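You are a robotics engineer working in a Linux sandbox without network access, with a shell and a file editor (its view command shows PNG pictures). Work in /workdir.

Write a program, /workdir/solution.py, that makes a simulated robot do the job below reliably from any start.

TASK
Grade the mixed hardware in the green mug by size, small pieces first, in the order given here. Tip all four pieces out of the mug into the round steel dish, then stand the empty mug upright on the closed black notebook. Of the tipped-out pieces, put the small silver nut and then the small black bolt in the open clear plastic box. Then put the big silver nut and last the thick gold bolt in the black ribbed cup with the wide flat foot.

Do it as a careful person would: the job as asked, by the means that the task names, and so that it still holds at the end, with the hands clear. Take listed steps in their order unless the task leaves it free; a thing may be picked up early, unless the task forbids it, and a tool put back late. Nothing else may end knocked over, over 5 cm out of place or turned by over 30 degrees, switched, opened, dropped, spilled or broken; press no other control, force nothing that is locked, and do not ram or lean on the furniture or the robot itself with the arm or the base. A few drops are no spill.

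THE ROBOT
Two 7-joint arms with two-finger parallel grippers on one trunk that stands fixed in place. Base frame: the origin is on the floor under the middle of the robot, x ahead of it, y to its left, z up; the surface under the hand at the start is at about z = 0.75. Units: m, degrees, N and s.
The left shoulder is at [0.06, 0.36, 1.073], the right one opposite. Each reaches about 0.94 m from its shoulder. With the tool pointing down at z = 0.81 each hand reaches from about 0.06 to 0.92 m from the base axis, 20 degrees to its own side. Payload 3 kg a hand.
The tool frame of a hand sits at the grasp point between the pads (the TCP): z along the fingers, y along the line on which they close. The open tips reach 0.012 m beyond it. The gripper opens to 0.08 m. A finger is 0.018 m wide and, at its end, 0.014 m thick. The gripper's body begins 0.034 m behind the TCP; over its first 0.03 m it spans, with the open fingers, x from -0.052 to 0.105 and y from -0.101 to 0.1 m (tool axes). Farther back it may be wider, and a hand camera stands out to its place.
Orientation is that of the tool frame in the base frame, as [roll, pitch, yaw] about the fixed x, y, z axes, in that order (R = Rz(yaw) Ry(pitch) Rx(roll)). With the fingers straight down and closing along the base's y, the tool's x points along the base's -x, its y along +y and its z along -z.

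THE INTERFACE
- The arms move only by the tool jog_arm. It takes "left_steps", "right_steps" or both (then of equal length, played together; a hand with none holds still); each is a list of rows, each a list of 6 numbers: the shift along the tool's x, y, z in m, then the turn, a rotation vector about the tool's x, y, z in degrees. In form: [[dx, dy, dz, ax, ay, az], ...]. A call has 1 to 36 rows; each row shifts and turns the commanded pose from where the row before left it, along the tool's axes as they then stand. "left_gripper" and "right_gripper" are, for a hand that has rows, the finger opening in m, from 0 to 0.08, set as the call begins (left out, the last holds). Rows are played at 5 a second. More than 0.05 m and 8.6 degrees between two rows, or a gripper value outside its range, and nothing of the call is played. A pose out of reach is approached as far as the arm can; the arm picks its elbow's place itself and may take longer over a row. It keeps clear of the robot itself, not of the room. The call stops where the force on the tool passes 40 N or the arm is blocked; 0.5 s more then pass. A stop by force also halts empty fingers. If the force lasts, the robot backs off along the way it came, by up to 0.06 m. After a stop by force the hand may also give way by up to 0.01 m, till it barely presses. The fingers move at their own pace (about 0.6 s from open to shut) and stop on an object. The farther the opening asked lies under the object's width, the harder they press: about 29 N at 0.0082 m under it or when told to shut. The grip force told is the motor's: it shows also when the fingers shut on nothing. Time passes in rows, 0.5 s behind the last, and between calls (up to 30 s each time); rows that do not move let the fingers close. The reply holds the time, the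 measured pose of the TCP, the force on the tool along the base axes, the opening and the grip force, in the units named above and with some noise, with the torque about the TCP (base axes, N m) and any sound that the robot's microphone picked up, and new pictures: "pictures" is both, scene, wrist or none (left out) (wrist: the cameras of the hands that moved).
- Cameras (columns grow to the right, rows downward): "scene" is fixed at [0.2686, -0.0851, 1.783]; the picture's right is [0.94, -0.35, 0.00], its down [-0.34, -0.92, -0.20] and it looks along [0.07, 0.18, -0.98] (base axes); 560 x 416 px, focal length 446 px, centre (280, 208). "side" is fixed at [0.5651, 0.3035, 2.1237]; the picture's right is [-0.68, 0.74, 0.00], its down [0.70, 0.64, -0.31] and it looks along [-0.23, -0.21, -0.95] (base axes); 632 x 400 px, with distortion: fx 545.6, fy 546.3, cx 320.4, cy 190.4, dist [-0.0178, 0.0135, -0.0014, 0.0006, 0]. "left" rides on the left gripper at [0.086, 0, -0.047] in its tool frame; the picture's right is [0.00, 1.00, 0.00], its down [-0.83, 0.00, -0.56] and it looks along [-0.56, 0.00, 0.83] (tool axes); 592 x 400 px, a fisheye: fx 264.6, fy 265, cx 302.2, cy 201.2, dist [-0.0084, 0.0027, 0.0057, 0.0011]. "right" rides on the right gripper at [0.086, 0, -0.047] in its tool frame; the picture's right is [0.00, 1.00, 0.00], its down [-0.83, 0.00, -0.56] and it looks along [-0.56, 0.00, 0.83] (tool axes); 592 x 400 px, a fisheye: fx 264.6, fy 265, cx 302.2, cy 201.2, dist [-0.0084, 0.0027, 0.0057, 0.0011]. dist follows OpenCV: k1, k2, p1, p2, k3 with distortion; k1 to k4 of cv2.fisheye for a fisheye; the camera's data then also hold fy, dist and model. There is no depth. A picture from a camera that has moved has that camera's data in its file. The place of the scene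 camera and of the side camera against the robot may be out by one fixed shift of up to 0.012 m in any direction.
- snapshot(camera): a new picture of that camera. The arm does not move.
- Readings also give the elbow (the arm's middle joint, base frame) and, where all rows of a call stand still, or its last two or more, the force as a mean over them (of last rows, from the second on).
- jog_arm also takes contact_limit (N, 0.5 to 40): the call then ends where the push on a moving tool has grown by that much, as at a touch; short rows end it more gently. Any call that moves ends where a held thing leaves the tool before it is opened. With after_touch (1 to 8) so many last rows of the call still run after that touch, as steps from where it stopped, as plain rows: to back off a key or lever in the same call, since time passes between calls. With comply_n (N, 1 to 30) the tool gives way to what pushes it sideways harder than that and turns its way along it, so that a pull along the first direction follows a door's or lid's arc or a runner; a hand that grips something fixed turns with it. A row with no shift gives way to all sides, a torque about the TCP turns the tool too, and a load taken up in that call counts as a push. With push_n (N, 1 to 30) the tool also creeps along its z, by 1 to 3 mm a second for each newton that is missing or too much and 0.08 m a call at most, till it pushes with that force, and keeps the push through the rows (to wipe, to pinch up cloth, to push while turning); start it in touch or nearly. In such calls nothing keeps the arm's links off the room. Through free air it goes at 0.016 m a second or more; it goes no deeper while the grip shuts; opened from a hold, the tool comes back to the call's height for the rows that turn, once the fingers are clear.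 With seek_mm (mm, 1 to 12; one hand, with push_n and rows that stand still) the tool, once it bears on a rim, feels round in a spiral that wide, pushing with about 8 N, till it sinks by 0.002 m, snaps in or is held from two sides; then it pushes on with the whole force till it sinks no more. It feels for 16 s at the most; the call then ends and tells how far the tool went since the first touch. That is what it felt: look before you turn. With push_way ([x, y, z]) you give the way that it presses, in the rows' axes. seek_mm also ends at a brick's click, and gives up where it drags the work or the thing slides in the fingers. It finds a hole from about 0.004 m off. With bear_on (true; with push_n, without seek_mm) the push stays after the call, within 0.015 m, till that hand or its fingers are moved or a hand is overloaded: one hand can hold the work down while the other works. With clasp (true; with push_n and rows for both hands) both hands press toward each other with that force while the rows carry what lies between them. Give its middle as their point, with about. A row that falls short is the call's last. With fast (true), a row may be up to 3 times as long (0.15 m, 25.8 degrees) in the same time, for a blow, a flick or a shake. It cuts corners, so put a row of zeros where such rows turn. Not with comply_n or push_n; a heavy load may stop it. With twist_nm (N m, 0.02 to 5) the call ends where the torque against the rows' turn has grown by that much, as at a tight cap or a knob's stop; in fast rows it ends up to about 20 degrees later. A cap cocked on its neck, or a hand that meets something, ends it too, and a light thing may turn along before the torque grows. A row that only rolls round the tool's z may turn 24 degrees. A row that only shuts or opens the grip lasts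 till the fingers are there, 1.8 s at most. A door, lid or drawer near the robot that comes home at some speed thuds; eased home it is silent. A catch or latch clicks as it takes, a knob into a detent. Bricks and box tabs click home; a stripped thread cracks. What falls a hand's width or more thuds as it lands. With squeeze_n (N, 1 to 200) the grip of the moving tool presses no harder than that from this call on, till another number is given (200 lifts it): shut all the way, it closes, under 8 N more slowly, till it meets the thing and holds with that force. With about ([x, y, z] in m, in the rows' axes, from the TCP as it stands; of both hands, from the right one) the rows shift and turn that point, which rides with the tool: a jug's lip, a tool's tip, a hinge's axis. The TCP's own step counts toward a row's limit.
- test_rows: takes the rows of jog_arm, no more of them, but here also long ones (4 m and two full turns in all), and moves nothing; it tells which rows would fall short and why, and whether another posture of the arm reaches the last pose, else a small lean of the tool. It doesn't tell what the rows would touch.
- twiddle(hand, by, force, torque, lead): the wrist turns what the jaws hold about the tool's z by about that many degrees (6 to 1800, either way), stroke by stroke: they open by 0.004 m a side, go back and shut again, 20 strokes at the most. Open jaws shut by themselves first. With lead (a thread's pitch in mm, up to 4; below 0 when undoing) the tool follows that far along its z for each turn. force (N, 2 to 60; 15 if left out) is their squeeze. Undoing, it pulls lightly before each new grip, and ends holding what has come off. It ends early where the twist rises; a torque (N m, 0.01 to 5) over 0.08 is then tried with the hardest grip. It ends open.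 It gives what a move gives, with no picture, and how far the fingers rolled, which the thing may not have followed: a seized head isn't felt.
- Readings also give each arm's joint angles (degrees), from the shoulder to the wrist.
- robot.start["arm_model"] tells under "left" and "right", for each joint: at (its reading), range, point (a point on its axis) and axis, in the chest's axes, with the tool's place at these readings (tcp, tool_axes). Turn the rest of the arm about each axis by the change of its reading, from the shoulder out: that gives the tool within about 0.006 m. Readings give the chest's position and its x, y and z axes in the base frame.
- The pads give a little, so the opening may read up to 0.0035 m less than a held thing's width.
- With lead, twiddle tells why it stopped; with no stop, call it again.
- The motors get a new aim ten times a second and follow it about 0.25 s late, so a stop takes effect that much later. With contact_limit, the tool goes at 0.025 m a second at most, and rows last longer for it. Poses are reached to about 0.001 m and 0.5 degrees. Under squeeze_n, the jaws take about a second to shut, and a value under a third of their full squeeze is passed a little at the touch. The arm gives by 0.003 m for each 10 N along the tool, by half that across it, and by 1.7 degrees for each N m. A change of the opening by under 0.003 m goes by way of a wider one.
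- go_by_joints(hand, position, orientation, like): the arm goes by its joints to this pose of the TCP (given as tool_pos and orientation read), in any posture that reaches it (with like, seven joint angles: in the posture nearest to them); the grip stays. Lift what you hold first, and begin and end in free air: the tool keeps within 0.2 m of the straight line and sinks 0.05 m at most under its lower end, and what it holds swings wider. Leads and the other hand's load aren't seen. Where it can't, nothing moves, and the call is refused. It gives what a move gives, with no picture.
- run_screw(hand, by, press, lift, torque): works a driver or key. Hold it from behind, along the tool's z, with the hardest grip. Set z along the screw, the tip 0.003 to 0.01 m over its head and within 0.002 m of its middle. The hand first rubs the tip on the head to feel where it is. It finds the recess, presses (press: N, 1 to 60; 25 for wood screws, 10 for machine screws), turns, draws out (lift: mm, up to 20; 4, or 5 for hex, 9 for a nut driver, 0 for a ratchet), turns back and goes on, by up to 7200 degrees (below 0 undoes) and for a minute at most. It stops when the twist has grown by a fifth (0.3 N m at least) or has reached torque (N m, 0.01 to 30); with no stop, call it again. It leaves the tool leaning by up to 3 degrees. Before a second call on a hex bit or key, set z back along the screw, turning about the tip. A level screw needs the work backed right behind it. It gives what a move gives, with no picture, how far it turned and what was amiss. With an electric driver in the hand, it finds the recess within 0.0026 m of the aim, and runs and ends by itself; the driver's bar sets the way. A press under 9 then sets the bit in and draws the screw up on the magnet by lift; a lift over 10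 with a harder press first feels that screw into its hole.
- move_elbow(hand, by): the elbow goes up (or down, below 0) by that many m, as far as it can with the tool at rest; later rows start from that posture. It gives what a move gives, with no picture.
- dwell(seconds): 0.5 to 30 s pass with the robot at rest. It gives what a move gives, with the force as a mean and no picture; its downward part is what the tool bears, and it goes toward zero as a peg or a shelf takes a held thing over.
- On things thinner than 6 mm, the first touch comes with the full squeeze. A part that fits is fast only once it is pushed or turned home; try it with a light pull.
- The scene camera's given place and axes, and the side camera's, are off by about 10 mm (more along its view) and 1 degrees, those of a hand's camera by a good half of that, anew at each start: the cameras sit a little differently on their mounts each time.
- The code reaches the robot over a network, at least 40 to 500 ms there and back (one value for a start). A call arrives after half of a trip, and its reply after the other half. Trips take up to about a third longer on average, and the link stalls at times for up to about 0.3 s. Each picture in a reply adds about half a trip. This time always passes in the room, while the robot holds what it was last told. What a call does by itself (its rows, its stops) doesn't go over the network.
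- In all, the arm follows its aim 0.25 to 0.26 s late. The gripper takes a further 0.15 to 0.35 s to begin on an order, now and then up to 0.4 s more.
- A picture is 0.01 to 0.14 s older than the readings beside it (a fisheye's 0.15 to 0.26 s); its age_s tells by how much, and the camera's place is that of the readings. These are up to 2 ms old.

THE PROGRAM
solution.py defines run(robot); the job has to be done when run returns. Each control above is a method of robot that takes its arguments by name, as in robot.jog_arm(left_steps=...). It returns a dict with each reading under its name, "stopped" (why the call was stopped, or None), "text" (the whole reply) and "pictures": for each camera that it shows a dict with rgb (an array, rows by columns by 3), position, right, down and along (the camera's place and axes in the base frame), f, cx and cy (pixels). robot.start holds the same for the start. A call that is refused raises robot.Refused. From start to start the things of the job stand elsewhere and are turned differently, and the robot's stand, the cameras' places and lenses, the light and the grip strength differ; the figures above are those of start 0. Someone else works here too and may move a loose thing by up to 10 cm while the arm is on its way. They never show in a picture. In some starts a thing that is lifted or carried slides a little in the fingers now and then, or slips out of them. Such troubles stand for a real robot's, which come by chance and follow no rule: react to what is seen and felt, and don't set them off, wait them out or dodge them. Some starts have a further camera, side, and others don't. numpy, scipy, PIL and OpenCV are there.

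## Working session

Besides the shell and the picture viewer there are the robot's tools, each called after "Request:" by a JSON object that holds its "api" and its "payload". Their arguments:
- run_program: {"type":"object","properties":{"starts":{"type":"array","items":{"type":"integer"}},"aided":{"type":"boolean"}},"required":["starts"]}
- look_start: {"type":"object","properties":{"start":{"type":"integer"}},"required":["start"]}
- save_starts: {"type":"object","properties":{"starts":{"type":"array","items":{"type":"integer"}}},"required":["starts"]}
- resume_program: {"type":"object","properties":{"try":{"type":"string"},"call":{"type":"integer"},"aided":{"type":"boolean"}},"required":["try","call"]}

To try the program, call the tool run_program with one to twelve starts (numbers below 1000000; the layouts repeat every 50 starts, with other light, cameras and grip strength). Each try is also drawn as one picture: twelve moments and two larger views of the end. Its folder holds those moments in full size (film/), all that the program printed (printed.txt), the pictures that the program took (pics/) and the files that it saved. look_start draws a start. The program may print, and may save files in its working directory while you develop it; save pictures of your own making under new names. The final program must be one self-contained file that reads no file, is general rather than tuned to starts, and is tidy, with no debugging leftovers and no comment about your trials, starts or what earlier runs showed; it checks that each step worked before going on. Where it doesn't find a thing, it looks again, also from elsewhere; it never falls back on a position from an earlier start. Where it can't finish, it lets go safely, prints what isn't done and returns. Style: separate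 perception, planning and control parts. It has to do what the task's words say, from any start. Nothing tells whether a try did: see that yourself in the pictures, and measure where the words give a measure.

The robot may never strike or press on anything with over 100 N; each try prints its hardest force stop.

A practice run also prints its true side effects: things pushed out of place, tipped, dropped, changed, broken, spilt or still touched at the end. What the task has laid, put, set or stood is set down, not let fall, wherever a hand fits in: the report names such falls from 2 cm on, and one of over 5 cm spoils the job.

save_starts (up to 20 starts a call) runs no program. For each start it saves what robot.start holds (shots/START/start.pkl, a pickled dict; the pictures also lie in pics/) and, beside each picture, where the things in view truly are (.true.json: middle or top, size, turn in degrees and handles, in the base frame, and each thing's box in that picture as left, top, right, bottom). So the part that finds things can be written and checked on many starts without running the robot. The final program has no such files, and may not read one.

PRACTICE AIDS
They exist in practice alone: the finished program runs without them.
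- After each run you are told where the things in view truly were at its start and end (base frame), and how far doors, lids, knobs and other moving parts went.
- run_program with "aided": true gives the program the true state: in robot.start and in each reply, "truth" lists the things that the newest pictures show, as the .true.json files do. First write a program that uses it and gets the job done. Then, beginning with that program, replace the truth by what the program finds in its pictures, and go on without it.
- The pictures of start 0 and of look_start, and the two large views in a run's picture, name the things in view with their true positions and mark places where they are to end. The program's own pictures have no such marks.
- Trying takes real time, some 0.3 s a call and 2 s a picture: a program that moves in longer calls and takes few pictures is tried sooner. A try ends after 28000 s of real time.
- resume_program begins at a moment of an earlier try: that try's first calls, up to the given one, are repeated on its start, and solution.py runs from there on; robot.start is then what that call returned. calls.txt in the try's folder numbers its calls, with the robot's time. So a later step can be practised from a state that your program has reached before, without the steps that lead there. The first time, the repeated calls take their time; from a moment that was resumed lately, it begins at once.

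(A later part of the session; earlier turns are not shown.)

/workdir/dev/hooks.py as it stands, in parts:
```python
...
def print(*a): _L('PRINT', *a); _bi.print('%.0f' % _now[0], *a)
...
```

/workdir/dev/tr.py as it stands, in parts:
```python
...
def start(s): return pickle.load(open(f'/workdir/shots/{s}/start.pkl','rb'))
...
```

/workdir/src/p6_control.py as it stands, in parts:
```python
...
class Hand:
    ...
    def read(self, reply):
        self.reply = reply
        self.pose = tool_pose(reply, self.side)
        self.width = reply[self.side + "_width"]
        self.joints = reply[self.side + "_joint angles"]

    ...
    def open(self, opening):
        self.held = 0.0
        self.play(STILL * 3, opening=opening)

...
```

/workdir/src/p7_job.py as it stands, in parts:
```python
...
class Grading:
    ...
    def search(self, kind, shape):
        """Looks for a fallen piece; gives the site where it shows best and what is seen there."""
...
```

View /tmp/a.png

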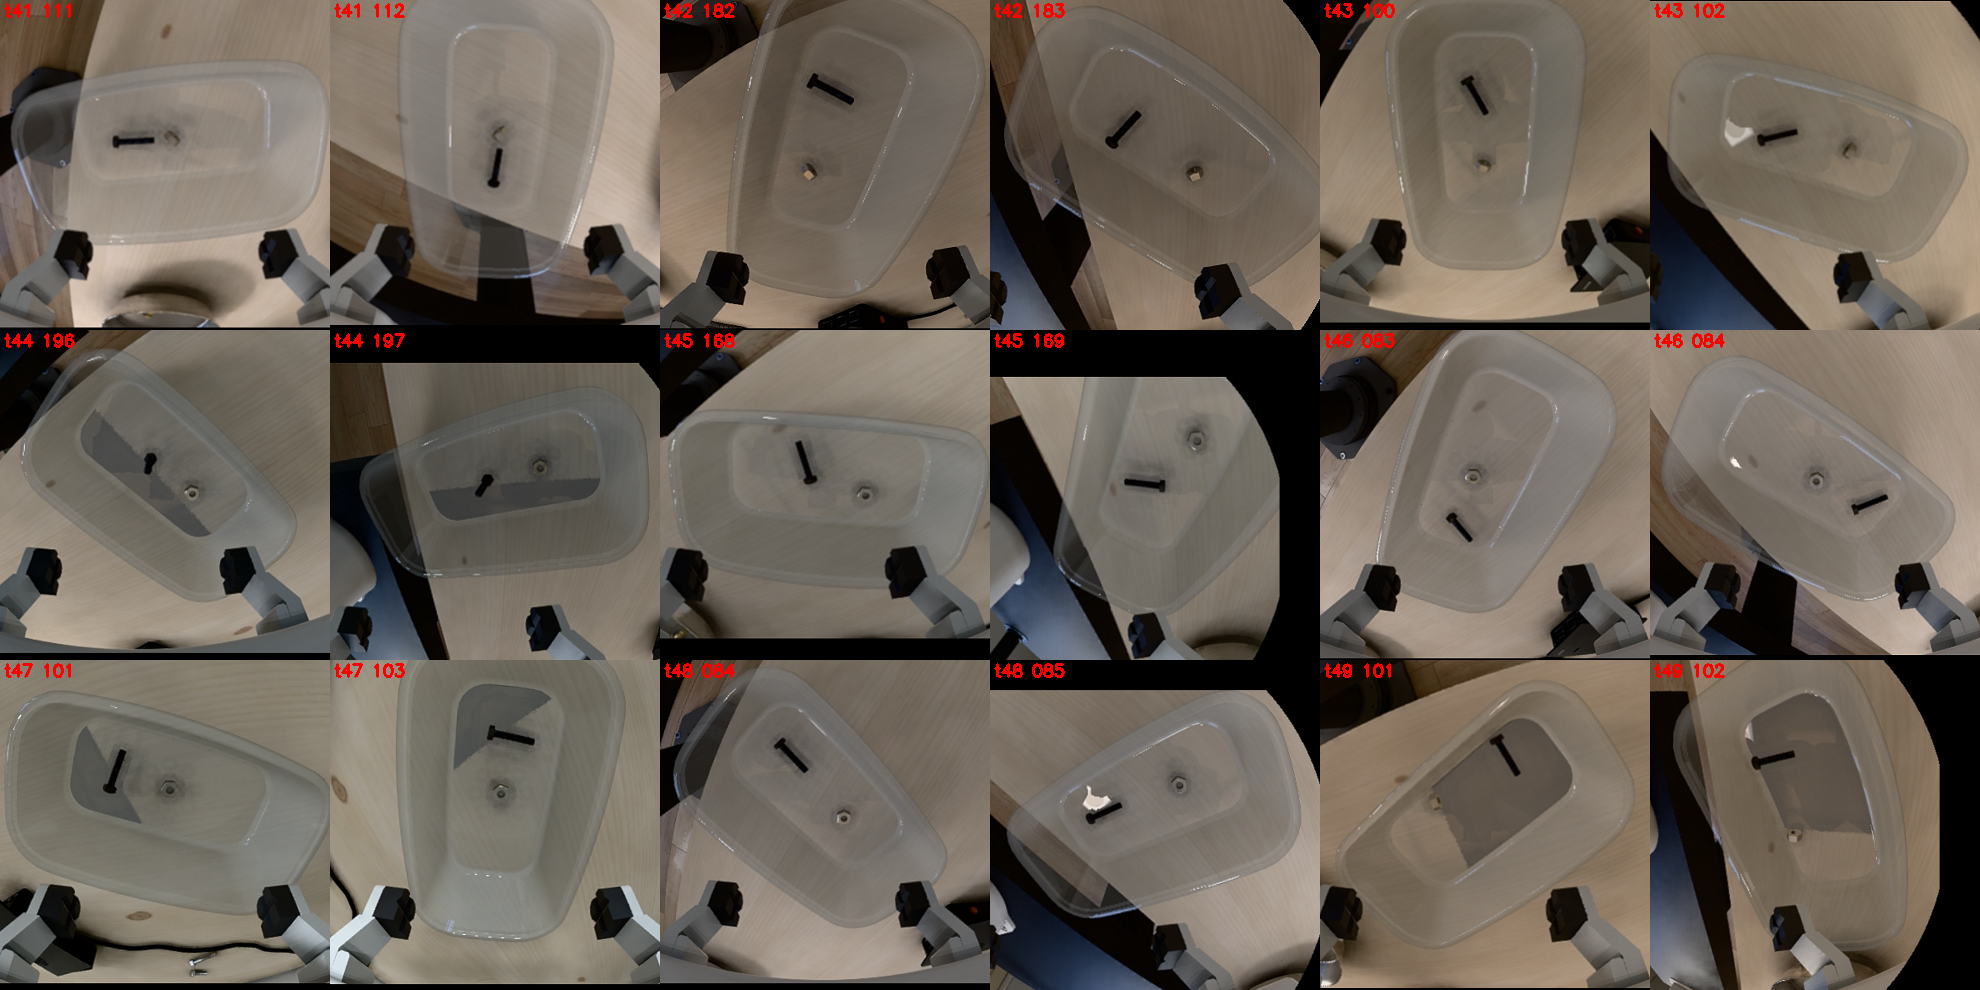

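```bash
cd /workdir; cat > solution.py <<'E'
import numpy as np
def show(tag, r):
    print(tag, {k: r[k] for k in ('time_s','left_tool_pos','left_orientation','left_width','left_contact_force','left_ft_torque') if k in r}, r.get('stopped'))
    for t in r.get('truth') or []:
        if 'cap' in str(t) or 'nut' in str(t): print('   ', t)
def run(robot):
    show('start', robot.start)
    print(robot.start.get('text'))
    show('still', robot.jog_arm(left_steps=[[0]*6]*2, pictures='both'))
E
```

```text
(no output)
```

Request:
{"api": "resume_program", "payload": {"try": "039_start49", "call": 88, "aided": true}}

```text
start 49: the program ran to its end; ended at 370 s after 1 calls; force stops 0; side effects: ribbed cap is still touched; m10 nut is still touched; picture: runs/040_start49/film.png
truly, at the start (base frame, m): mug middle [0.35, -0.248, 0.797], turned -90.0 degrees; steel parts dish middle [0.366, 0.164, 0.771], turned 153.0 degrees; notebook middle [0.59, -0.146, 0.756], turned -99.0 degrees; spares box middle [0.304, 0.393, 0.78], turned -68.0 degrees; short five-millimetre bolt middle [0.331, -0.239, 0.76], turned -85.0 degrees; ten-millimetre nut middle [0.346, -0.212, 0.761], turned -90.0 degrees; ribbed end cap middle [0.629, 0.02, 0.762], turned 121.0 degrees; short eight-millimetre bolt middle [0.371, -0.234, 0.762], turned -90.0 degrees; big silver bolt middle [0.55, -0.35, 0.771], turned -78.0 degrees; big silver nut middle [0.55, -0.35, 0.765], turned -78.0 degrees; vented controller lid middle [0.559, 0.278, 0.784], turned -61.0 degrees; yellow bolt middle [0.515, -0.29, 0.768], turned -78.0 degrees; yellow nut middle [0.515, -0.29, 0.764], turned -78.0 degrees; green circuit board middle [0.63, -0.45, 0.76], turned -82.0 degrees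; black controller box middle [0.566, 0.281, 0.766], turned -69.0 degrees; soldering iron middle [0.644, -0.565, 0.793], turned -90.0 degrees
truly, at the end (base frame, m): mug middle [0.58, -0.158, 0.81], turned -138.0 degrees; steel parts dish middle [0.366, 0.164, 0.771], turned 153.0 degrees; notebook middle [0.59, -0.146, 0.756], turned -99.0 degrees; spares box middle [0.304, 0.393, 0.78], turned -68.0 degrees; ten-millimetre nut middle [0.631, 0.022, 0.777], turned 43.0 degrees; ribbed end cap middle [0.629, 0.02, 0.762], turned 121.0 degrees; short eight-millimetre bolt middle [0.353, 0.171, 0.769], turned 10.0 degrees; small black pot middle [0.84, 0.073, 0.767], turned -90.0 degrees; medium spanner middle [0.75, -0.18, 0.754], turned -90.0 degrees; six-millimetre washer middle [0.877, 0.122, 0.751], turned -65.0 degrees; vented controller lid middle [0.559, 0.278, 0.784], turned -61.0 degrees; black controller box middle [0.566, 0.281, 0.766], turned -69.0 degrees; six-millimetre washer middle [0.889, 0.142, 0.751], turned -90.0 degrees; cross screwdriver middle [0.83, -0.2, 0.765], turned -90.0 degrees; long six-millimetre bolt middle [0.868, 0.19, 0.754], turned 143.0 degrees; yellow bolt middle [0.515, -0.29, 0.768], turned -78.0 degrees
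start {'time_s': 368.6, 'left_tool_pos': [0.6319, 0.0191, 0.786], 'left_orientation': [180.0, 0.3, 104.1], 'left_width': 0.0167, 'left_contact_force': [1.2, 0.7, 2.0], 'left_ft_torque': [-0.01, -0.02, -0.03]} None
    {'name': 'ten-millimetre nut', 'centre': [0.631, 0.022, 0.777], 'size': [0.02, 0.017, 0.008], 'yaw': 43.0, 'tilt': 1, 'foot_top_z': [0.773, 0.781]}
    {'name': 'ribbed end cap', 'centre': [0.629, 0.02, 0.762], 'size': [0.071, 0.071, 0.024], 'yaw': 121.0, 'tilt': 0, 'foot_top_z': [0.75, 0.774]}
time_s: 368.6
left_tool_pos: [0.6319, 0.0191, 0.786]
left_orientation: [180.0, 0.3, 104.1]
left_contact_force: [1.2, 0.7, 2.0]
left_ft_torque: [-0.01, -0.02, -0.03]
left_width: 0.0167
left_finger_force: 17.1
left_joint angles: [9.6, 46.7, 23.3, 97.9, -25.9, 40.5, -29.7]
left_elbow: [0.3327, 0.2825, 1.2341]
right_tool_pos: [0.4003, -0.5, 1.0995]
right_orientation: [179.9, 0.2, 157.9]
right_contact_force: [-0.5, 0.4, 0.3]
right_ft_torque: [-0.02, -0.02, 0.03]
right_width: 0.08
right_finger_force: 0.0
right_joint angles: [20.1, -42.3, -36.3, 145.6, -24.7, 72.1, 21.6]
right_elbow: [-0.0775, -0.4616, 1.3533]
left joints allow a turn about the tool's z of: [200.0, -190.0]
chest position: [-0.0001, 0.0001, 1.0731]
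chest axes: [[1.0, 0.0, 0.0], [0.0, 1.0, 0.0], [0.0, 0.0, 1.0]]
still {'time_s': 369.9, 'left_tool_pos': [0.6318, 0.0192, 0.7859], 'left_orientation': [180.0, 0.3, 104.1], 'left_width': 0.0167, 'left_contact_force': [0.8, 0.1, 2.1], 'left_ft_torque': [-0.04, -0.1, -0.04]} None
    {'name': 'ten-millimetre nut', 'centre': [0.631, 0.022, 0.777], 'size': [0.02, 0.017, 0.008], 'yaw': 43.0, 'tilt': 1, 'foot_top_z': [0.773, 0.781]}
    {'name': 'ribbed end cap', 'centre': [0.629, 0.02, 0.762], 'size': [0.071, 0.071, 0.024], 'yaw': 121.0, 'tilt': 0, 'foot_top_z': [0.75, 0.774]}
```

Request:
{"api": "resume_program", "payload": {"try": "039_start49", "call": 89, "aided": true}}

```text
start 49: the program ran to its end; ended at 372 s after 1 calls; force stops 0; side effects: ribbed cap is still touched; picture: runs/041_start49/film.png
truly, at the start (base frame, m): mug middle [0.35, -0.248, 0.797], turned -90.0 degrees; steel parts dish middle [0.366, 0.164, 0.771], turned 153.0 degrees; notebook middle [0.59, -0.146, 0.756], turned -99.0 degrees; spares box middle [0.304, 0.393, 0.78], turned -68.0 degrees; short five-millimetre bolt middle [0.331, -0.239, 0.76], turned -85.0 degrees; ten-millimetre nut middle [0.346, -0.212, 0.761], turned -90.0 degrees; ribbed end cap middle [0.629, 0.02, 0.762], turned 121.0 degrees; short eight-millimetre bolt middle [0.371, -0.234, 0.762], turned -90.0 degrees; big silver bolt middle [0.55, -0.35, 0.771], turned -78.0 degrees; big silver nut middle [0.55, -0.35, 0.765], turned -78.0 degrees; vented controller lid middle [0.559, 0.278, 0.784], turned -61.0 degrees; yellow bolt middle [0.515, -0.29, 0.768], turned -78.0 degrees; yellow nut middle [0.515, -0.29, 0.764], turned -78.0 degrees; green circuit board middle [0.63,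 -0.45, 0.76], turned -82.0 degrees; black controller box middle [0.566, 0.281, 0.766], turned -69.0 degrees; soldering iron middle [0.644, -0.565, 0.793], turned -90.0 degrees
truly, at the end (base frame, m): mug middle [0.58, -0.158, 0.81], turned -138.0 degrees; steel parts dish middle [0.366, 0.164, 0.771], turned 153.0 degrees; notebook middle [0.59, -0.146, 0.756], turned -99.0 degrees; spares box middle [0.304, 0.393, 0.78], turned -68.0 degrees; ten-millimetre nut middle [0.632, 0.022, 0.76], turned 43.0 degrees; ribbed end cap middle [0.63, 0.021, 0.764], turned 121.0 degrees; short eight-millimetre bolt middle [0.353, 0.171, 0.769], turned 10.0 degrees; small black pot middle [0.84, 0.073, 0.767], turned -90.0 degrees; medium spanner middle [0.75, -0.18, 0.754], turned -90.0 degrees; six-millimetre washer middle [0.877, 0.122, 0.751], turned -65.0 degrees; vented controller lid middle [0.559, 0.278, 0.784], turned -61.0 degrees; black controller box middle [0.566, 0.281, 0.766], turned -69.0 degrees; six-millimetre washer middle [0.889, 0.142, 0.751], turned -90.0 degrees; cross screwdriver middle [0.83, -0.2, 0.765], turned -90.0 degrees; long six-millimetre bolt middle [0.868, 0.19, 0.754], turned 143.0 degrees; yellow bolt middle [0.515, -0.29, 0.768], turned -78.0 degrees
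start {'time_s': 370.3, 'left_tool_pos': [0.6313, 0.0191, 0.786], 'left_orientation': [179.9, 0.4, 104.1], 'left_width': 0.0208, 'left_contact_force': [0.3, 1.0, 3.0], 'left_ft_torque': [-0.03, -0.1, -0.01]} None
    {'name': 'ten-millimetre nut', 'centre': [0.632, 0.022, 0.76], 'size': [0.02, 0.017, 0.008], 'yaw': 43.0, 'tilt': 3, 'foot_top_z': [0.755, 0.764]}
    {'name': 'ribbed end cap', 'centre': [0.63, 0.021, 0.764], 'size': [0.071, 0.071, 0.024], 'yaw': 121.0, 'tilt': 3, 'foot_top_z': [0.749, 0.778]}
time_s: 370.3
left_tool_pos: [0.6313, 0.0191, 0.786]
left_orientation: [179.9, 0.4, 104.1]
left_contact_force: [0.3, 1.0, 3.0]
left_mean force: [-0.04, 0.13, 2.85]
left_ft_torque: [-0.03, -0.1, -0.01]
left_width: 0.0208
left_finger_force: 0.0
left_joint angles: [9.6, 46.6, 23.3, 98.2, -26.0, 40.3, -29.6]
left_elbow: [0.3322, 0.2816, 1.236]
right_tool_pos: [0.4004, -0.5, 1.0997]
right_orientation: [179.9, 0.2, 157.9]
right_contact_force: [-0.6, -0.4, 0.7]
right_mean force: [0.01, -0.04, 0.04]
right_ft_torque: [0.02, 0.01, 0.02]
right_width: 0.08
right_finger_force: 0.1
right_joint angles: [20.1, -42.3, -36.3, 145.6, -24.7, 72.1, 21.6]
right_elbow: [-0.0753, -0.4623, 1.3524]
left joints allow a turn about the tool's z of: [200.0, -190.0]
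chest position: [-0.0002, 0.0001, 1.0731]
chest axes: [[1.0, 0.0, 0.0001], [0.0, 1.0, 0.0], [-0.0001, 0.0, 1.0]]
still {'time_s': 371.5, 'left_tool_pos': [0.6314, 0.0191, 0.786], 'left_orientation': [179.9, 0.4, 104.1], 'left_width': 0.0208, 'left_contact_force': [-1.0, -0.9, 2.4], 'left_ft_torque': [-0.02, -0.08, -0.02]} None
    {'name': 'ten-millimetre nut', 'centre': [0.632, 0.022, 0.76], 'size': [0.02, 0.017, 0.008], 'yaw': 43.0, 'tilt': 3, 'foot_top_z': [0.755, 0.764]}
    {'name': 'ribbed end cap', 'centre': [0.63, 0.021, 0.764], 'size': [0.071, 0.071, 0.024], 'yaw': 121.0, 'tilt': 3, 'foot_top_z': [0.749, 0.778]}
```

Request:
{"api": "resume_program", "payload": {"try": "039_start49", "call": 90, "aided": true}}

```text
start 49: the program ran to its end; ended at 373 s after 1 calls; force stops 0; side effects: ribbed cap was pushed out of place; ribbed cap is still touched; picture: runs/042_start49/film.png
truly, at the start (base frame, m): mug middle [0.35, -0.248, 0.797], turned -90.0 degrees; steel parts dish middle [0.366, 0.164, 0.771], turned 153.0 degrees; notebook middle [0.59, -0.146, 0.756], turned -99.0 degrees; spares box middle [0.304, 0.393, 0.78], turned -68.0 degrees; short five-millimetre bolt middle [0.331, -0.239, 0.76], turned -85.0 degrees; ten-millimetre nut middle [0.346, -0.212, 0.761], turned -90.0 degrees; ribbed end cap middle [0.629, 0.02, 0.762], turned 121.0 degrees; short eight-millimetre bolt middle [0.371, -0.234, 0.762], turned -90.0 degrees; big silver bolt middle [0.55, -0.35, 0.771], turned -78.0 degrees; big silver nut middle [0.55, -0.35, 0.765], turned -78.0 degrees; vented controller lid middle [0.559, 0.278, 0.784], turned -61.0 degrees; yellow bolt middle [0.515, -0.29, 0.768], turned -78.0 degrees; yellow nut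 middle [0.515, -0.29, 0.764], turned -78.0 degrees; green circuit board middle [0.63, -0.45, 0.76], turned -82.0 degrees; black controller box middle [0.566, 0.281, 0.766], turned -69.0 degrees; soldering iron middle [0.644, -0.565, 0.793], turned -90.0 degrees
truly, at the end (base frame, m): mug middle [0.58, -0.158, 0.81], turned -138.0 degrees; steel parts dish middle [0.366, 0.164, 0.771], turned 153.0 degrees; notebook middle [0.59, -0.146, 0.756], turned -99.0 degrees; spares box middle [0.304, 0.393, 0.78], turned -68.0 degrees; ten-millimetre nut middle [0.631, 0.019, 0.778], turned 43.0 degrees; ribbed end cap middle [0.629, 0.018, 0.782], turned 121.0 degrees; short eight-millimetre bolt middle [0.353, 0.171, 0.769], turned 10.0 degrees; small black pot middle [0.84, 0.073, 0.767], turned -90.0 degrees; medium spanner middle [0.75, -0.18, 0.754], turned -90.0 degrees; vented controller lid middle [0.559, 0.278, 0.784], turned -61.0 degrees; six-millimetre washer middle [0.877, 0.122, 0.751], turned -65.0 degrees; black controller box middle [0.566, 0.281, 0.766], turned -69.0 degrees; cross screwdriver middle [0.83, -0.2, 0.765], turned -90.0 degrees; six-millimetre washer middle [0.889, 0.142, 0.751], turned -90.0 degrees; long six-millimetre bolt middle [0.868, 0.19, 0.754], turned 143.0 degrees; yellow bolt middle [0.515, -0.29, 0.768], turned -78.0 degrees
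start {'time_s': 371.6, 'left_tool_pos': [0.6312, 0.0164, 0.8043], 'left_orientation': [180.0, -0.4, 104.1], 'left_width': 0.0206, 'left_contact_force': [0.7, 1.1, -0.6], 'left_ft_torque': [0.0, 0.05, -0.02]} None
    {'name': 'ten-millimetre nut', 'centre': [0.631, 0.02, 0.778], 'size': [0.02, 0.017, 0.008], 'yaw': 43.0, 'tilt': 4, 'foot_top_z': [0.773, 0.783]}
    {'name': 'ribbed end cap', 'centre': [0.629, 0.018, 0.782], 'size': [0.071, 0.071, 0.024], 'yaw': 121.0, 'tilt': 4, 'foot_top_z': [0.766, 0.797]}
time_s: 371.6
left_tool_pos: [0.6312, 0.0164, 0.8043]
left_orientation: [180.0, -0.4, 104.1]
left_contact_force: [0.7, 1.1, -0.6]
left_ft_torque: [0.0, 0.05, -0.02]
left_width: 0.0206
left_finger_force: 0.1
left_joint angles: [9.7, 44.8, 23.9, 98.0, -25.2, 42.8, -29.7]
left_elbow: [0.3267, 0.2825, 1.2431]
right_tool_pos: [0.4004, -0.5, 1.0995]
right_orientation: [179.9, 0.1, 157.9]
right_contact_force: [-0.4, 0.5, 0.3]
right_ft_torque: [-0.02, -0.01, 0.03]
right_width: 0.08
right_finger_force: 0.0
right_joint angles: [20.1, -42.3, -36.3, 145.6, -24.7, 72.1, 21.6]
right_elbow: [-0.0775, -0.4616, 1.3533]
left joints allow a turn about the tool's z of: [200.0, -190.0]
chest position: [-0.0, 0.0001, 1.0731]
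chest axes: [[1.0, 0.0, -0.0001], [0.0, 1.0, 0.0], [0.0001, 0.0, 1.0]]
still {'time_s': 372.8, 'left_tool_pos': [0.6311, 0.0162, 0.8045], 'left_orientation': [180.0, -0.4, 104.1], 'left_width': 0.0204, 'left_contact_force': [0.2, 0.5, -0.8], 'left_ft_torque': [-0.03, -0.03, -0.03]} None
    {'name': 'ten-millimetre nut', 'centre': [0.631, 0.019, 0.778], 'size': [0.02, 0.017, 0.008], 'yaw': 43.0, 'tilt': 4, 'foot_top_z': [0.773, 0.783]}
    {'name': 'ribbed end cap', 'centre': [0.629, 0.018, 0.782], 'size': [0.071, 0.071, 0.024], 'yaw': 121.0, 'tilt': 4, 'foot_top_z': [0.767, 0.797]}
```

```bash
cd /workdir; cp /tmp/final_039.py solution.py; cat dev/build.py; cat dev/hooks.py 2>/dev/null | head -120; ls dev
```

```text
import glob,sys
s=''.join(open(f).read() for f in sorted(glob.glob('/workdir/src/p[0-9]_*.py')))
if 'final' not in sys.argv: s+=open('/workdir/dev/hooks.py').read()
for extra in sys.argv[1:]:
    if extra.endswith('.py'): s+=open(extra).read()
open('/workdir/solution.py','w').write(s); compile(s,'solution.py','exec'); print(len(s.splitlines()),'lines')


# ---- development hooks (not part of the final program) ----
import pickle as _pk, time as _time, traceback as _tb, builtins as _bi
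np.set_printoptions(precision=1, suppress=True, linewidth=200)
_log = open('log.txt', 'w'); _T = {}; _now = [0.0, 0]; _saved = []
_NAMES = {SMALL_NUT: 'six-millimetre nut', BLACK_BOLT: 'short five-millimetre bolt', BIG_NUT: 'ten-millimetre nut', GOLD_BOLT: 'short eight-millimetre bolt',
          MUG: 'mug', DISH: 'steel parts dish', NOTEBOOK: 'notebook', BOX: 'spares box', CUP: 'ribbed end cap'}
def _L(*a): _bi.print('%3d %5.1f' % (_now[1], _now[0]), *a, file=_log, flush=True)
def print(*a): _L('PRINT', *a); _bi.print('%.0f' % _now[0], *a)
class _Robot:
    def __init__(s, r): s._r = r; s.start = r.start; s.Refused = r.Refused; s._take(r.start)
    def _take(s, r):
        _now[0] = r['time_s']; r['_call'] = _now[1]
        for t in r.get('truth') or []: _T[t['name']] = t
        if r.get('pictures'):
            q = {k: v for k, v in r.items() if k not in ('text', 'pictures', 'arm_model')}
            q['pictures'] = {k: {**p, 'rgb': cv2.imencode('.png', p['rgb'])[1]} for k, p in r['pictures'].items() if k in ('left', 'right')}
            _saved.append(('pic', _now[1], q))
    def __getattr__(s, n):
        def call(**k):
            r = getattr(s._r, n)(**k); _now[1] += 1; s._take(r)
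            for side in ('left', 'right'):
                if side + '_steps' in k or k.get('hand') == side:
                    _L('  .', side[0], n[:3], len(k.get(side + '_steps', [])), {a: b for a, b in k.items() if a in ('contact_limit', 'push_n', side + '_gripper')} or '', np.array(r[side + '_tool_pos']) * 1e3,
                       'w%.1f' % (r[side + '_width'] * 1e3), 'f', np.array(r[side + '_contact_force']), 'q', np.round(r[side + '_joint angles']).astype(int), 'PIC' if r.get('pictures') else '', (r['stopped'] or '')[:70])
            return r
        return call
_vi = View.__init__
def _view_init(self, reply, side, mount=np.zeros(6)): _vi(self, reply, side, mount); self.key = (reply['_call'], side)
View.__init__ = _view_init
def _true(x):
    t = _T.get(_NAMES.get(x))
    if not t: return None
    c = np.array(t['centre'])
    if x is MUG and t.get('handles'): c = c - 0.019 * unit(at(np.subtract(t['handles'][0], t['centre']), 0))
    return c
def _wrap(name, after):
    f = globals()[name]
    def g(*a, **k):
        t = _time.process_time(); r = f(*a, **k); after(r, _time.process_time() - t, *a, **k); return r
    globals()[name] = g
def _a_thing(r, dt, views, shape, middle, reach, yaws, enough, taken=()):
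    c = _true(shape); _saved.append(('thing', _now[1], [v.key for v in views], shape.name, middle, reach, r and (r.foot, r.yaw, r.score), c))
    _L('find', shape.name, len(views), 'r%.2f z%.0f' % (reach, middle[2] * 1e3), 'NONE' if r is None else '%.2f' % r.score + ' at %s' % (r.foot[:2] * 1e3) + (' err %s' % ((r.foot - c)[:2] * 1e3) if c is not None else ''))
def _a_pieces(r, dt, views, kinds, site):
    _saved.append(('pieces', _now[1], [v.key for v in views], [k.name for k in kinds], (site.shape.name, site.foot, site.yaw), {k.name: (p.middle, p.axes, p.score) for k, p in r.items()}, {k.name: _true(k) for k in kinds}))
    for k in kinds:
        c = _true(k); p = r.get(k)
        _L('piece', site.shape.name, '|', k.name, 'UNSEEN' if p is None else '%.2f tilt %.0f' % (p.score, np.degrees(np.arccos(0.99999 * p.axes[2, 2]))) + ' at %s' % ((p.middle - site.floor) * 1e3),
           '' if c is None else ('err %s' % ((p.middle - c) * 1e3) if p else 'true %s' % ((c - site.floor) * 1e3)))
_wrap('best_match', _a_thing); _wrap('find_pieces', _a_pieces)
_wrap('calibrate', lambda r, dt, views, table: (_saved.append(('mount', views[0].key[1], r[0])), _L('calib', r[0] * 1e3, r[1] * 1e3)))
_wrap('plan_grasp', lambda r, dt, reach, piece, *a: _L('grasp', piece.kind.name, r and 'firm' * int(r.firm) + ' cost %.1f width %.1f open %.1f at %s lean %.0f' % (r.cost, r.width * 1e3, r.opening * 1e3, r.pose[0] * 1e3, np.degrees(np.arccos(-0.999999 * r.pose[1][2, 2]))), '%.1fs' % dt))
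_wrap('plan_release', lambda r, dt, reach, grasp, opening, vessel, *a: _L('release', vessel.shape.name, r and 'at %s tips %.1f lean %.0f' % ((r[0] - vessel.floor) * 1e3, (r[0][2] - TIP - vessel.floor[2]) * 1e3, np.degrees(np.arccos(-0.999999 * r[1][2, 2]))), '%.1fs' % dt))
_wrap('plan_drag', lambda r, dt, reach, piece, *a: _L('DRAG', piece.kind.name, r and (r[0][0] * 1e3, r[1] * 1e3)))
_wrap('mug_in_hand', lambda r, dt, view, hold: _L('inhand', 'pivot %.0f' % np.degrees(Rotation.from_matrix(r[1] @ hold[1].T).magnitude()), 'tilt %.0f' % np.degrees(np.arccos((view.tool[1] @ r[1])[2, 2])), 'true', _T.get('mug', {}).get('tilt')))
_wrap('best_silhouette', lambda r, dt, view, poses: _L('silhouette %.2f' % r[1], (poses[r[0]][0] - poses[len(poses) // 2][0]) * 1e3))
_wrap('is_there', lambda r, dt, view, thing: r or _L('NOT THERE', thing.shape.name, 'err', (thing.foot - _true(thing.shape))[:2] * 1e3))
_wrap('new_specks', lambda r, dt, earlier, views, middle, things: (_saved.append(('specks', _now[1], [v.key for v in views], middle, [(t.shape.name, t.foot, t.yaw) for t in things])), _L('SPECKS', len(views), (r[:6, :2] * 1e3).round().tolist(), '%.1fs' % dt)))
_wrap('mug_is_empty', lambda r, dt, *a: _L('empty', r))
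_wrap('handle_side', lambda r, dt, *a: _L('handle', r))
_run = run
def run(robot):
    try: _run(_Robot(robot))
    except Exception: _L(_tb.format_exc()); _bi.print(_tb.format_exc()[-400:])
    finally: _pk.dump(_saved, open('saved.pkl', 'wb')); _L('END')
base.py
boxcheck.py
build.py
calib.py
cam.py
chk.py
ctl0.py
ds.py
e1.py
e2.py
e3.py
e4.py
e5.py
e6.py
e7.py
e8.py
e9.py
ed.py
faults.json
faults.py
fix0.npy
hard.py
hooks.py
kin.py
lg.sh
mont.py
pp.py
probe.py
resume.json
resume.py
resume_mug.py
sum.py
sv.py
t1.py
t10.py
t11.py
t12.py
t13.py
t14.py
t15.py
t16.py
t17.py
t18.py
t19.py
t2.py
t20.py
t21.py
t22.py
t23.py
t24.py
t25.py
t26.py
t27.py
t28.py
t29.py
t3.py
t30.py
t31.py
t32.py
t33.py
t34.py
t35.py
t36.py
t37.py
t4.py
t40.py
t41.py
t42.py
t43.py
t44.py
t45.py
t46.py
t47.py
t48.py
t49.py
t5.py
t50.py
t51.py
t52.py
t6.py
t7.py
t8.py
t9.py
tr.py
```

```bash
cd /workdir; cat > dev/t60.py <<'E'
import glob,re,numpy as np
rows=[]
for f in sorted(glob.glob('runs/0[23][0-9]_start*/log.txt')):
    L=open(f).read().splitlines()
    for i,l in enumerate(L):
        if 'release black cup' in l and 'tips' in l:
            tips=float(re.search(r'tips ([-\d.]+)',l).group(1)); lean=re.search(r'lean (\d+)',l).group(1)
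            off=re.search(r'at \[(.*?)\]',l).group(1).split()
            seq=[m for m in L[i+1:i+12] if '  . l' in m]
            k=[j for j,m in enumerate(seq) if 'contact_limit' in m]
            if not k or len(seq)<k[0]+3: continue
            def p(m):
                br=re.findall(r'\[(.*?)\]',m); return np.array(br[0].split(),float), float(re.search(r' w([\d.]+)',m).group(1)), np.array(br[1].split(),float), m.split(']')[-1].strip()
            a,b,c=[p(m) for m in seq[k[0]:k[0]+3]]
            rows.append((f.split('/')[1],tips,lean,np.hypot(float(off[0]),float(off[1])),a[0][2]-762,a[1],a[2][2],b[1],b[2][2],c[2][2],a[3][:10]))
print(len(rows))
for r in sorted(rows,key=lambda r:(round(r[5]/4),r[1])):
    print('%-13s tips %4.1f lean %2s off %3.1f | tipz %4.1f w%4.1f f%4.1f | w%4.1f f%4.1f | f%4.1f %s'%r)
E
python3 dev/t60.py > /tmp/o.txt; head -1 /tmp/o.txt; awk 'NR>1 && NR%3==0' /tmp/o.txt
```

```text
200
032_start289  tips 22.5 lean  0 off 16.9 | tipz 25.7 w 4.5 f 0.3 | w11.6 f 0.3 | f 0.0 
028_start224  tips  4.0 lean  0 off 0.0 | tipz  8.3 w 7.9 f-1.1 | w12.3 f 0.3 | f 0.2 
035_start373  tips  4.1 lean  0 off 0.1 | tipz  7.1 w 8.0 f-0.1 | w11.9 f 0.7 | f 1.2 
025_start156  tips  4.3 lean  0 off 0.2 | tipz  7.4 w 8.1 f 0.0 | w12.0 f-0.7 | f 0.0 
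035_start351  tips  4.4 lean  0 off 0.4 | tipz  6.9 w 7.9 f-0.1 | w11.8 f-0.1 | f-0.2 
026_start203  tips  4.6 lean  0 off 1.1 | tipz  7.6 w 8.0 f-0.9 | w12.0 f 0.1 | f-0.8 
029_start230  tips  5.4 lean  0 off 1.9 | tipz  6.6 w 7.8 f-0.4 | w11.7 f 0.0 | f-0.3 
026_start214  tips  6.3 lean  0 off 3.4 | tipz  8.6 w 7.6 f-0.6 | w12.0 f 1.1 | f-0.5 
028_start227  tips 10.0 lean  0 off 0.3 | tipz 13.5 w 6.8 f-0.5 | w11.6 f 0.6 | f 0.3 
033_start306  tips 10.3 lean  0 off 0.5 | tipz 13.5 w 6.5 f-0.1 | w11.6 f-0.4 | f-0.1 
030_start252  tips 11.0 lean  0 off 1.5 | tipz 15.4 w 7.6 f-0.3 | w11.9 f 0.7 | f 0.7 
032_start307  tips 11.3 lean  0 off 0.8 | tipz 14.5 w 6.4 f 0.0 | w11.7 f 0.5 | f-0.4 
030_start261  tips 11.6 lean  0 off 0.6 | tipz 13.2 w 6.6 f-0.2 | w11.7 f-0.3 | f-0.2 
024_start112  tips 11.7 lean  0 off 0.6 | tipz 15.3 w 6.8 f 0.1 | w12.2 f 1.1 | f 0.0 
021_start21   tips 11.9 lean  0 off 0.1 | tipz 15.1 w 6.8 f-0.8 | w11.7 f 0.9 | f-0.4 
030_start255  tips 12.2 lean  0 off 0.8 | tipz 16.0 w 6.7 f-0.3 | w11.5 f 0.1 | f 0.4 
028_start220  tips 12.5 lean  0 off 0.9 | tipz 14.9 w 6.9 f-0.8 | w11.9 f-0.1 | f-0.5 
035_start379  tips 12.7 lean  0 off 0.6 | tipz 16.9 w 6.7 f-0.7 | w11.8 f 0.2 | f-0.7 
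030_start259  tips 12.8 lean  0 off 0.2 | tipz 16.3 w 6.8 f-0.2 | w11.9 f 0.0 | f-0.2 
032_start288  tips 12.9 lean  0 off 0.3 | tipz 16.4 w 6.9 f 0.1 | w12.0 f-0.1 | f-0.3 
025_start176  tips 13.1 lean  2 off 0.2 | tipz 16.9 w 6.9 f 0.3 | w11.7 f 0.1 | f-0.2 
028_start225  tips 13.4 lean  0 off 0.1 | tipz 16.7 w 7.0 f 0.2 | w10.3 f 0.4 | f-0.4 
036_start362  tips 13.5 lean  0 off 1.7 | tipz 16.4 w 6.6 f-0.3 | w11.5 f-0.2 | f-0.3 
030_start251  tips 13.8 lean  0 off 1.8 | tipz 15.7 w 6.9 f-0.2 | w12.4 f 0.0 | f-0.3 
029_start239  tips 13.9 lean  0 off 1.6 | tipz 16.2 w 6.7 f 0.2 | w11.7 f 0.0 | f 0.3 
026_start211  tips 14.0 lean  0 off 1.3 | tipz 16.8 w 6.7 f 0.6 | w11.8 f-0.7 | f 0.7 
023_start100  tips 14.1 lean  0 off 2.8 | tipz 17.0 w 6.5 f 0.2 | w11.4 f-0.1 | f-0.8 
029_start238  tips 14.2 lean  0 off 2.0 | tipz 18.3 w 6.9 f 1.0 | w12.1 f-0.2 | f-0.4 
022_start32   tips 14.3 lean 20 off 4.3 | tipz 18.1 w 6.8 f 0.4 | w11.6 f-0.7 | f 1.0 
023_start104  tips 16.6 lean  0 off 0.2 | tipz 20.6 w 6.5 f 0.0 | w12.0 f-1.0 | f 0.5 
026_start214  tips 18.2 lean  0 off 1.6 | tipz 21.1 w 6.8 f-0.1 | w11.7 f-0.1 | f-0.3 
026_start216  tips 18.6 lean  0 off 2.1 | tipz 22.1 w 6.9 f-0.2 | w11.5 f 0.2 | f 0.4 
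029_start232  tips 19.8 lean 22 off 3.4 | tipz 23.2 w 6.7 f 0.1 | w11.7 f-0.4 | f-0.7 
020_start36   tips 21.7 lean 42 off 10.2 | tipz 34.3 w 6.6 f 0.0 | w 6.6 f 0.8 | f-0.7 stopped in
023_start55   tips 22.5 lean  0 off 6.9 | tipz 25.9 w 6.7 f 0.2 | w11.4 f 0.5 | f-0.2 
025_start156  tips 22.5 lean  0 off 6.3 | tipz 25.8 w 6.9 f-0.3 | w11.9 f 0.1 | f 0.4 
028_start224  tips 22.5 lean  0 off 8.1 | tipz 25.8 w 6.4 f-0.9 | w11.5 f-0.1 | f-0.2 
032_start271  tips 22.5 lean  0 off 8.1 | tipz 25.7 w 6.7 f-0.5 | w12.4 f-0.1 | f-1.4 
035_start369  tips 22.5 lean  0 off 12.7 | tipz 25.4 w 6.7 f-0.3 | w11.5 f 0.0 | f 0.1 
033_start282  tips 22.6 lean 22 off 7.6 | tipz 25.9 w 6.7 f 2.8 | w11.9 f 3.6 | f-0.6 
029_start232  tips 16.6 lean 22 off 4.0 | tipz 20.0 w16.4 f-0.4 | w20.5 f-0.1 | f 0.2 
020_start39   tips 22.5 lean  0 off 3.1 | tipz 26.7 w16.4 f-0.1 | w20.6 f 0.4 | f 0.1 
022_start68   tips 22.5 lean  0 off 0.1 | tipz 26.2 w16.5 f 0.3 | w20.7 f 0.8 | f 0.0 
023_start103  tips 22.5 lean  0 off 13.3 | tipz 25.1 w14.5 f-0.7 | w18.0 f 0.2 | f-1.0 
023_start127  tips 22.5 lean  0 off 3.1 | tipz 25.8 w16.5 f 0.0 | w20.3 f 0.9 | f-0.4 
024_start125  tips 22.5 lean  0 off 0.0 | tipz 26.4 w16.7 f 0.2 | w20.3 f-1.3 | f-0.9 
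025_start162  tips 22.5 lean  0 off 0.0 | tipz 25.4 w16.5 f-0.6 | w21.4 f-0.1 | f 0.4 
025_start176  tips 22.5 lean  0 off 3.0 | tipz 26.4 w16.9 f 0.5 | w20.2 f-0.2 | f 0.4 
026_start200  tips 22.5 lean  0 off 1.3 | tipz 24.9 w16.7 f-0.5 | w21.0 f 0.5 | f-0.7 
026_start209  tips 22.5 lean  0 off 1.1 | tipz 25.4 w16.9 f 0.3 | w20.8 f-0.9 | f-1.1 
026_start219  tips 22.5 lean  0 off 0.9 | tipz 26.4 w16.6 f 0.1 | w21.3 f-0.3 | f 0.7 
028_start222  tips 22.5 lean  0 off 3.0 | tipz 25.5 w16.5 f 0.3 | w20.4 f 0.9 | f-0.2 
028_start229  tips 22.5 lean  0 off 0.0 | tipz 26.7 w16.4 f-0.2 | w20.5 f-0.2 | f 0.3 
029_start238  tips 22.5 lean  0 off 1.3 | tipz 25.1 w16.6 f-0.4 | w21.1 f 0.1 | f-0.3 
030_start251  tips 22.5 lean  0 off 0.0 | tipz 26.7 w16.6 f 0.3 | w20.8 f 0.1 | f-0.7 
030_start255  tips 22.5 lean  0 off 0.0 | tipz 25.6 w16.7 f-0.2 | w20.6 f 0.3 | f 0.3 
030_start259  tips 22.5 lean  0 off 1.1 | tipz 24.4 w16.4 f-0.4 | w20.7 f 0.2 | f 0.0 
030_start261  tips 22.5 lean  0 off 3.0 | tipz 26.4 w16.4 f-0.9 | w20.5 f-0.1 | f-0.1 
032_start289  tips 22.5 lean  0 off 1.9 | tipz 25.5 w16.7 f-0.3 | w20.2 f-0.7 | f 0.2 
035_start354  tips 22.5 lean  0 off 6.1 | tipz 26.4 w16.3 f 0.0 | w20.4 f 1.1 | f-0.5 
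035_start369  tips 22.5 lean  0 off 3.0 | tipz 25.7 w16.5 f 0.0 | w20.4 f 1.2 | f 0.0 
035_start386  tips 22.5 lean  0 off 1.1 | tipz 25.3 w16.7 f 0.3 | w20.7 f-0.4 | f-0.1 
036_start310  tips 22.5 lean  0 off 12.3 | tipz 25.9 w14.1 f-0.4 | w18.3 f 0.6 | f 0.3 
022_start83   tips 22.9 lean  2 off 1.3 | tipz 26.4 w16.7 f 0.5 | w20.7 f-0.2 | f-0.2 
024_start104  tips 22.5 lean  0 off 4.5 | tipz 24.7 w18.6 f 0.1 | w22.5 f-0.8 | f-0.5 
026_start211  tips 22.5 lean  0 off 6.0 | tipz 25.2 w18.9 f 0.5 | w23.8 f 0.3 | f 0.5 
033_start306  tips 22.5 lean  0 off 4.7 | tipz 26.1 w18.9 f 0.0 | w23.1 f 0.7 | f-0.3 
```

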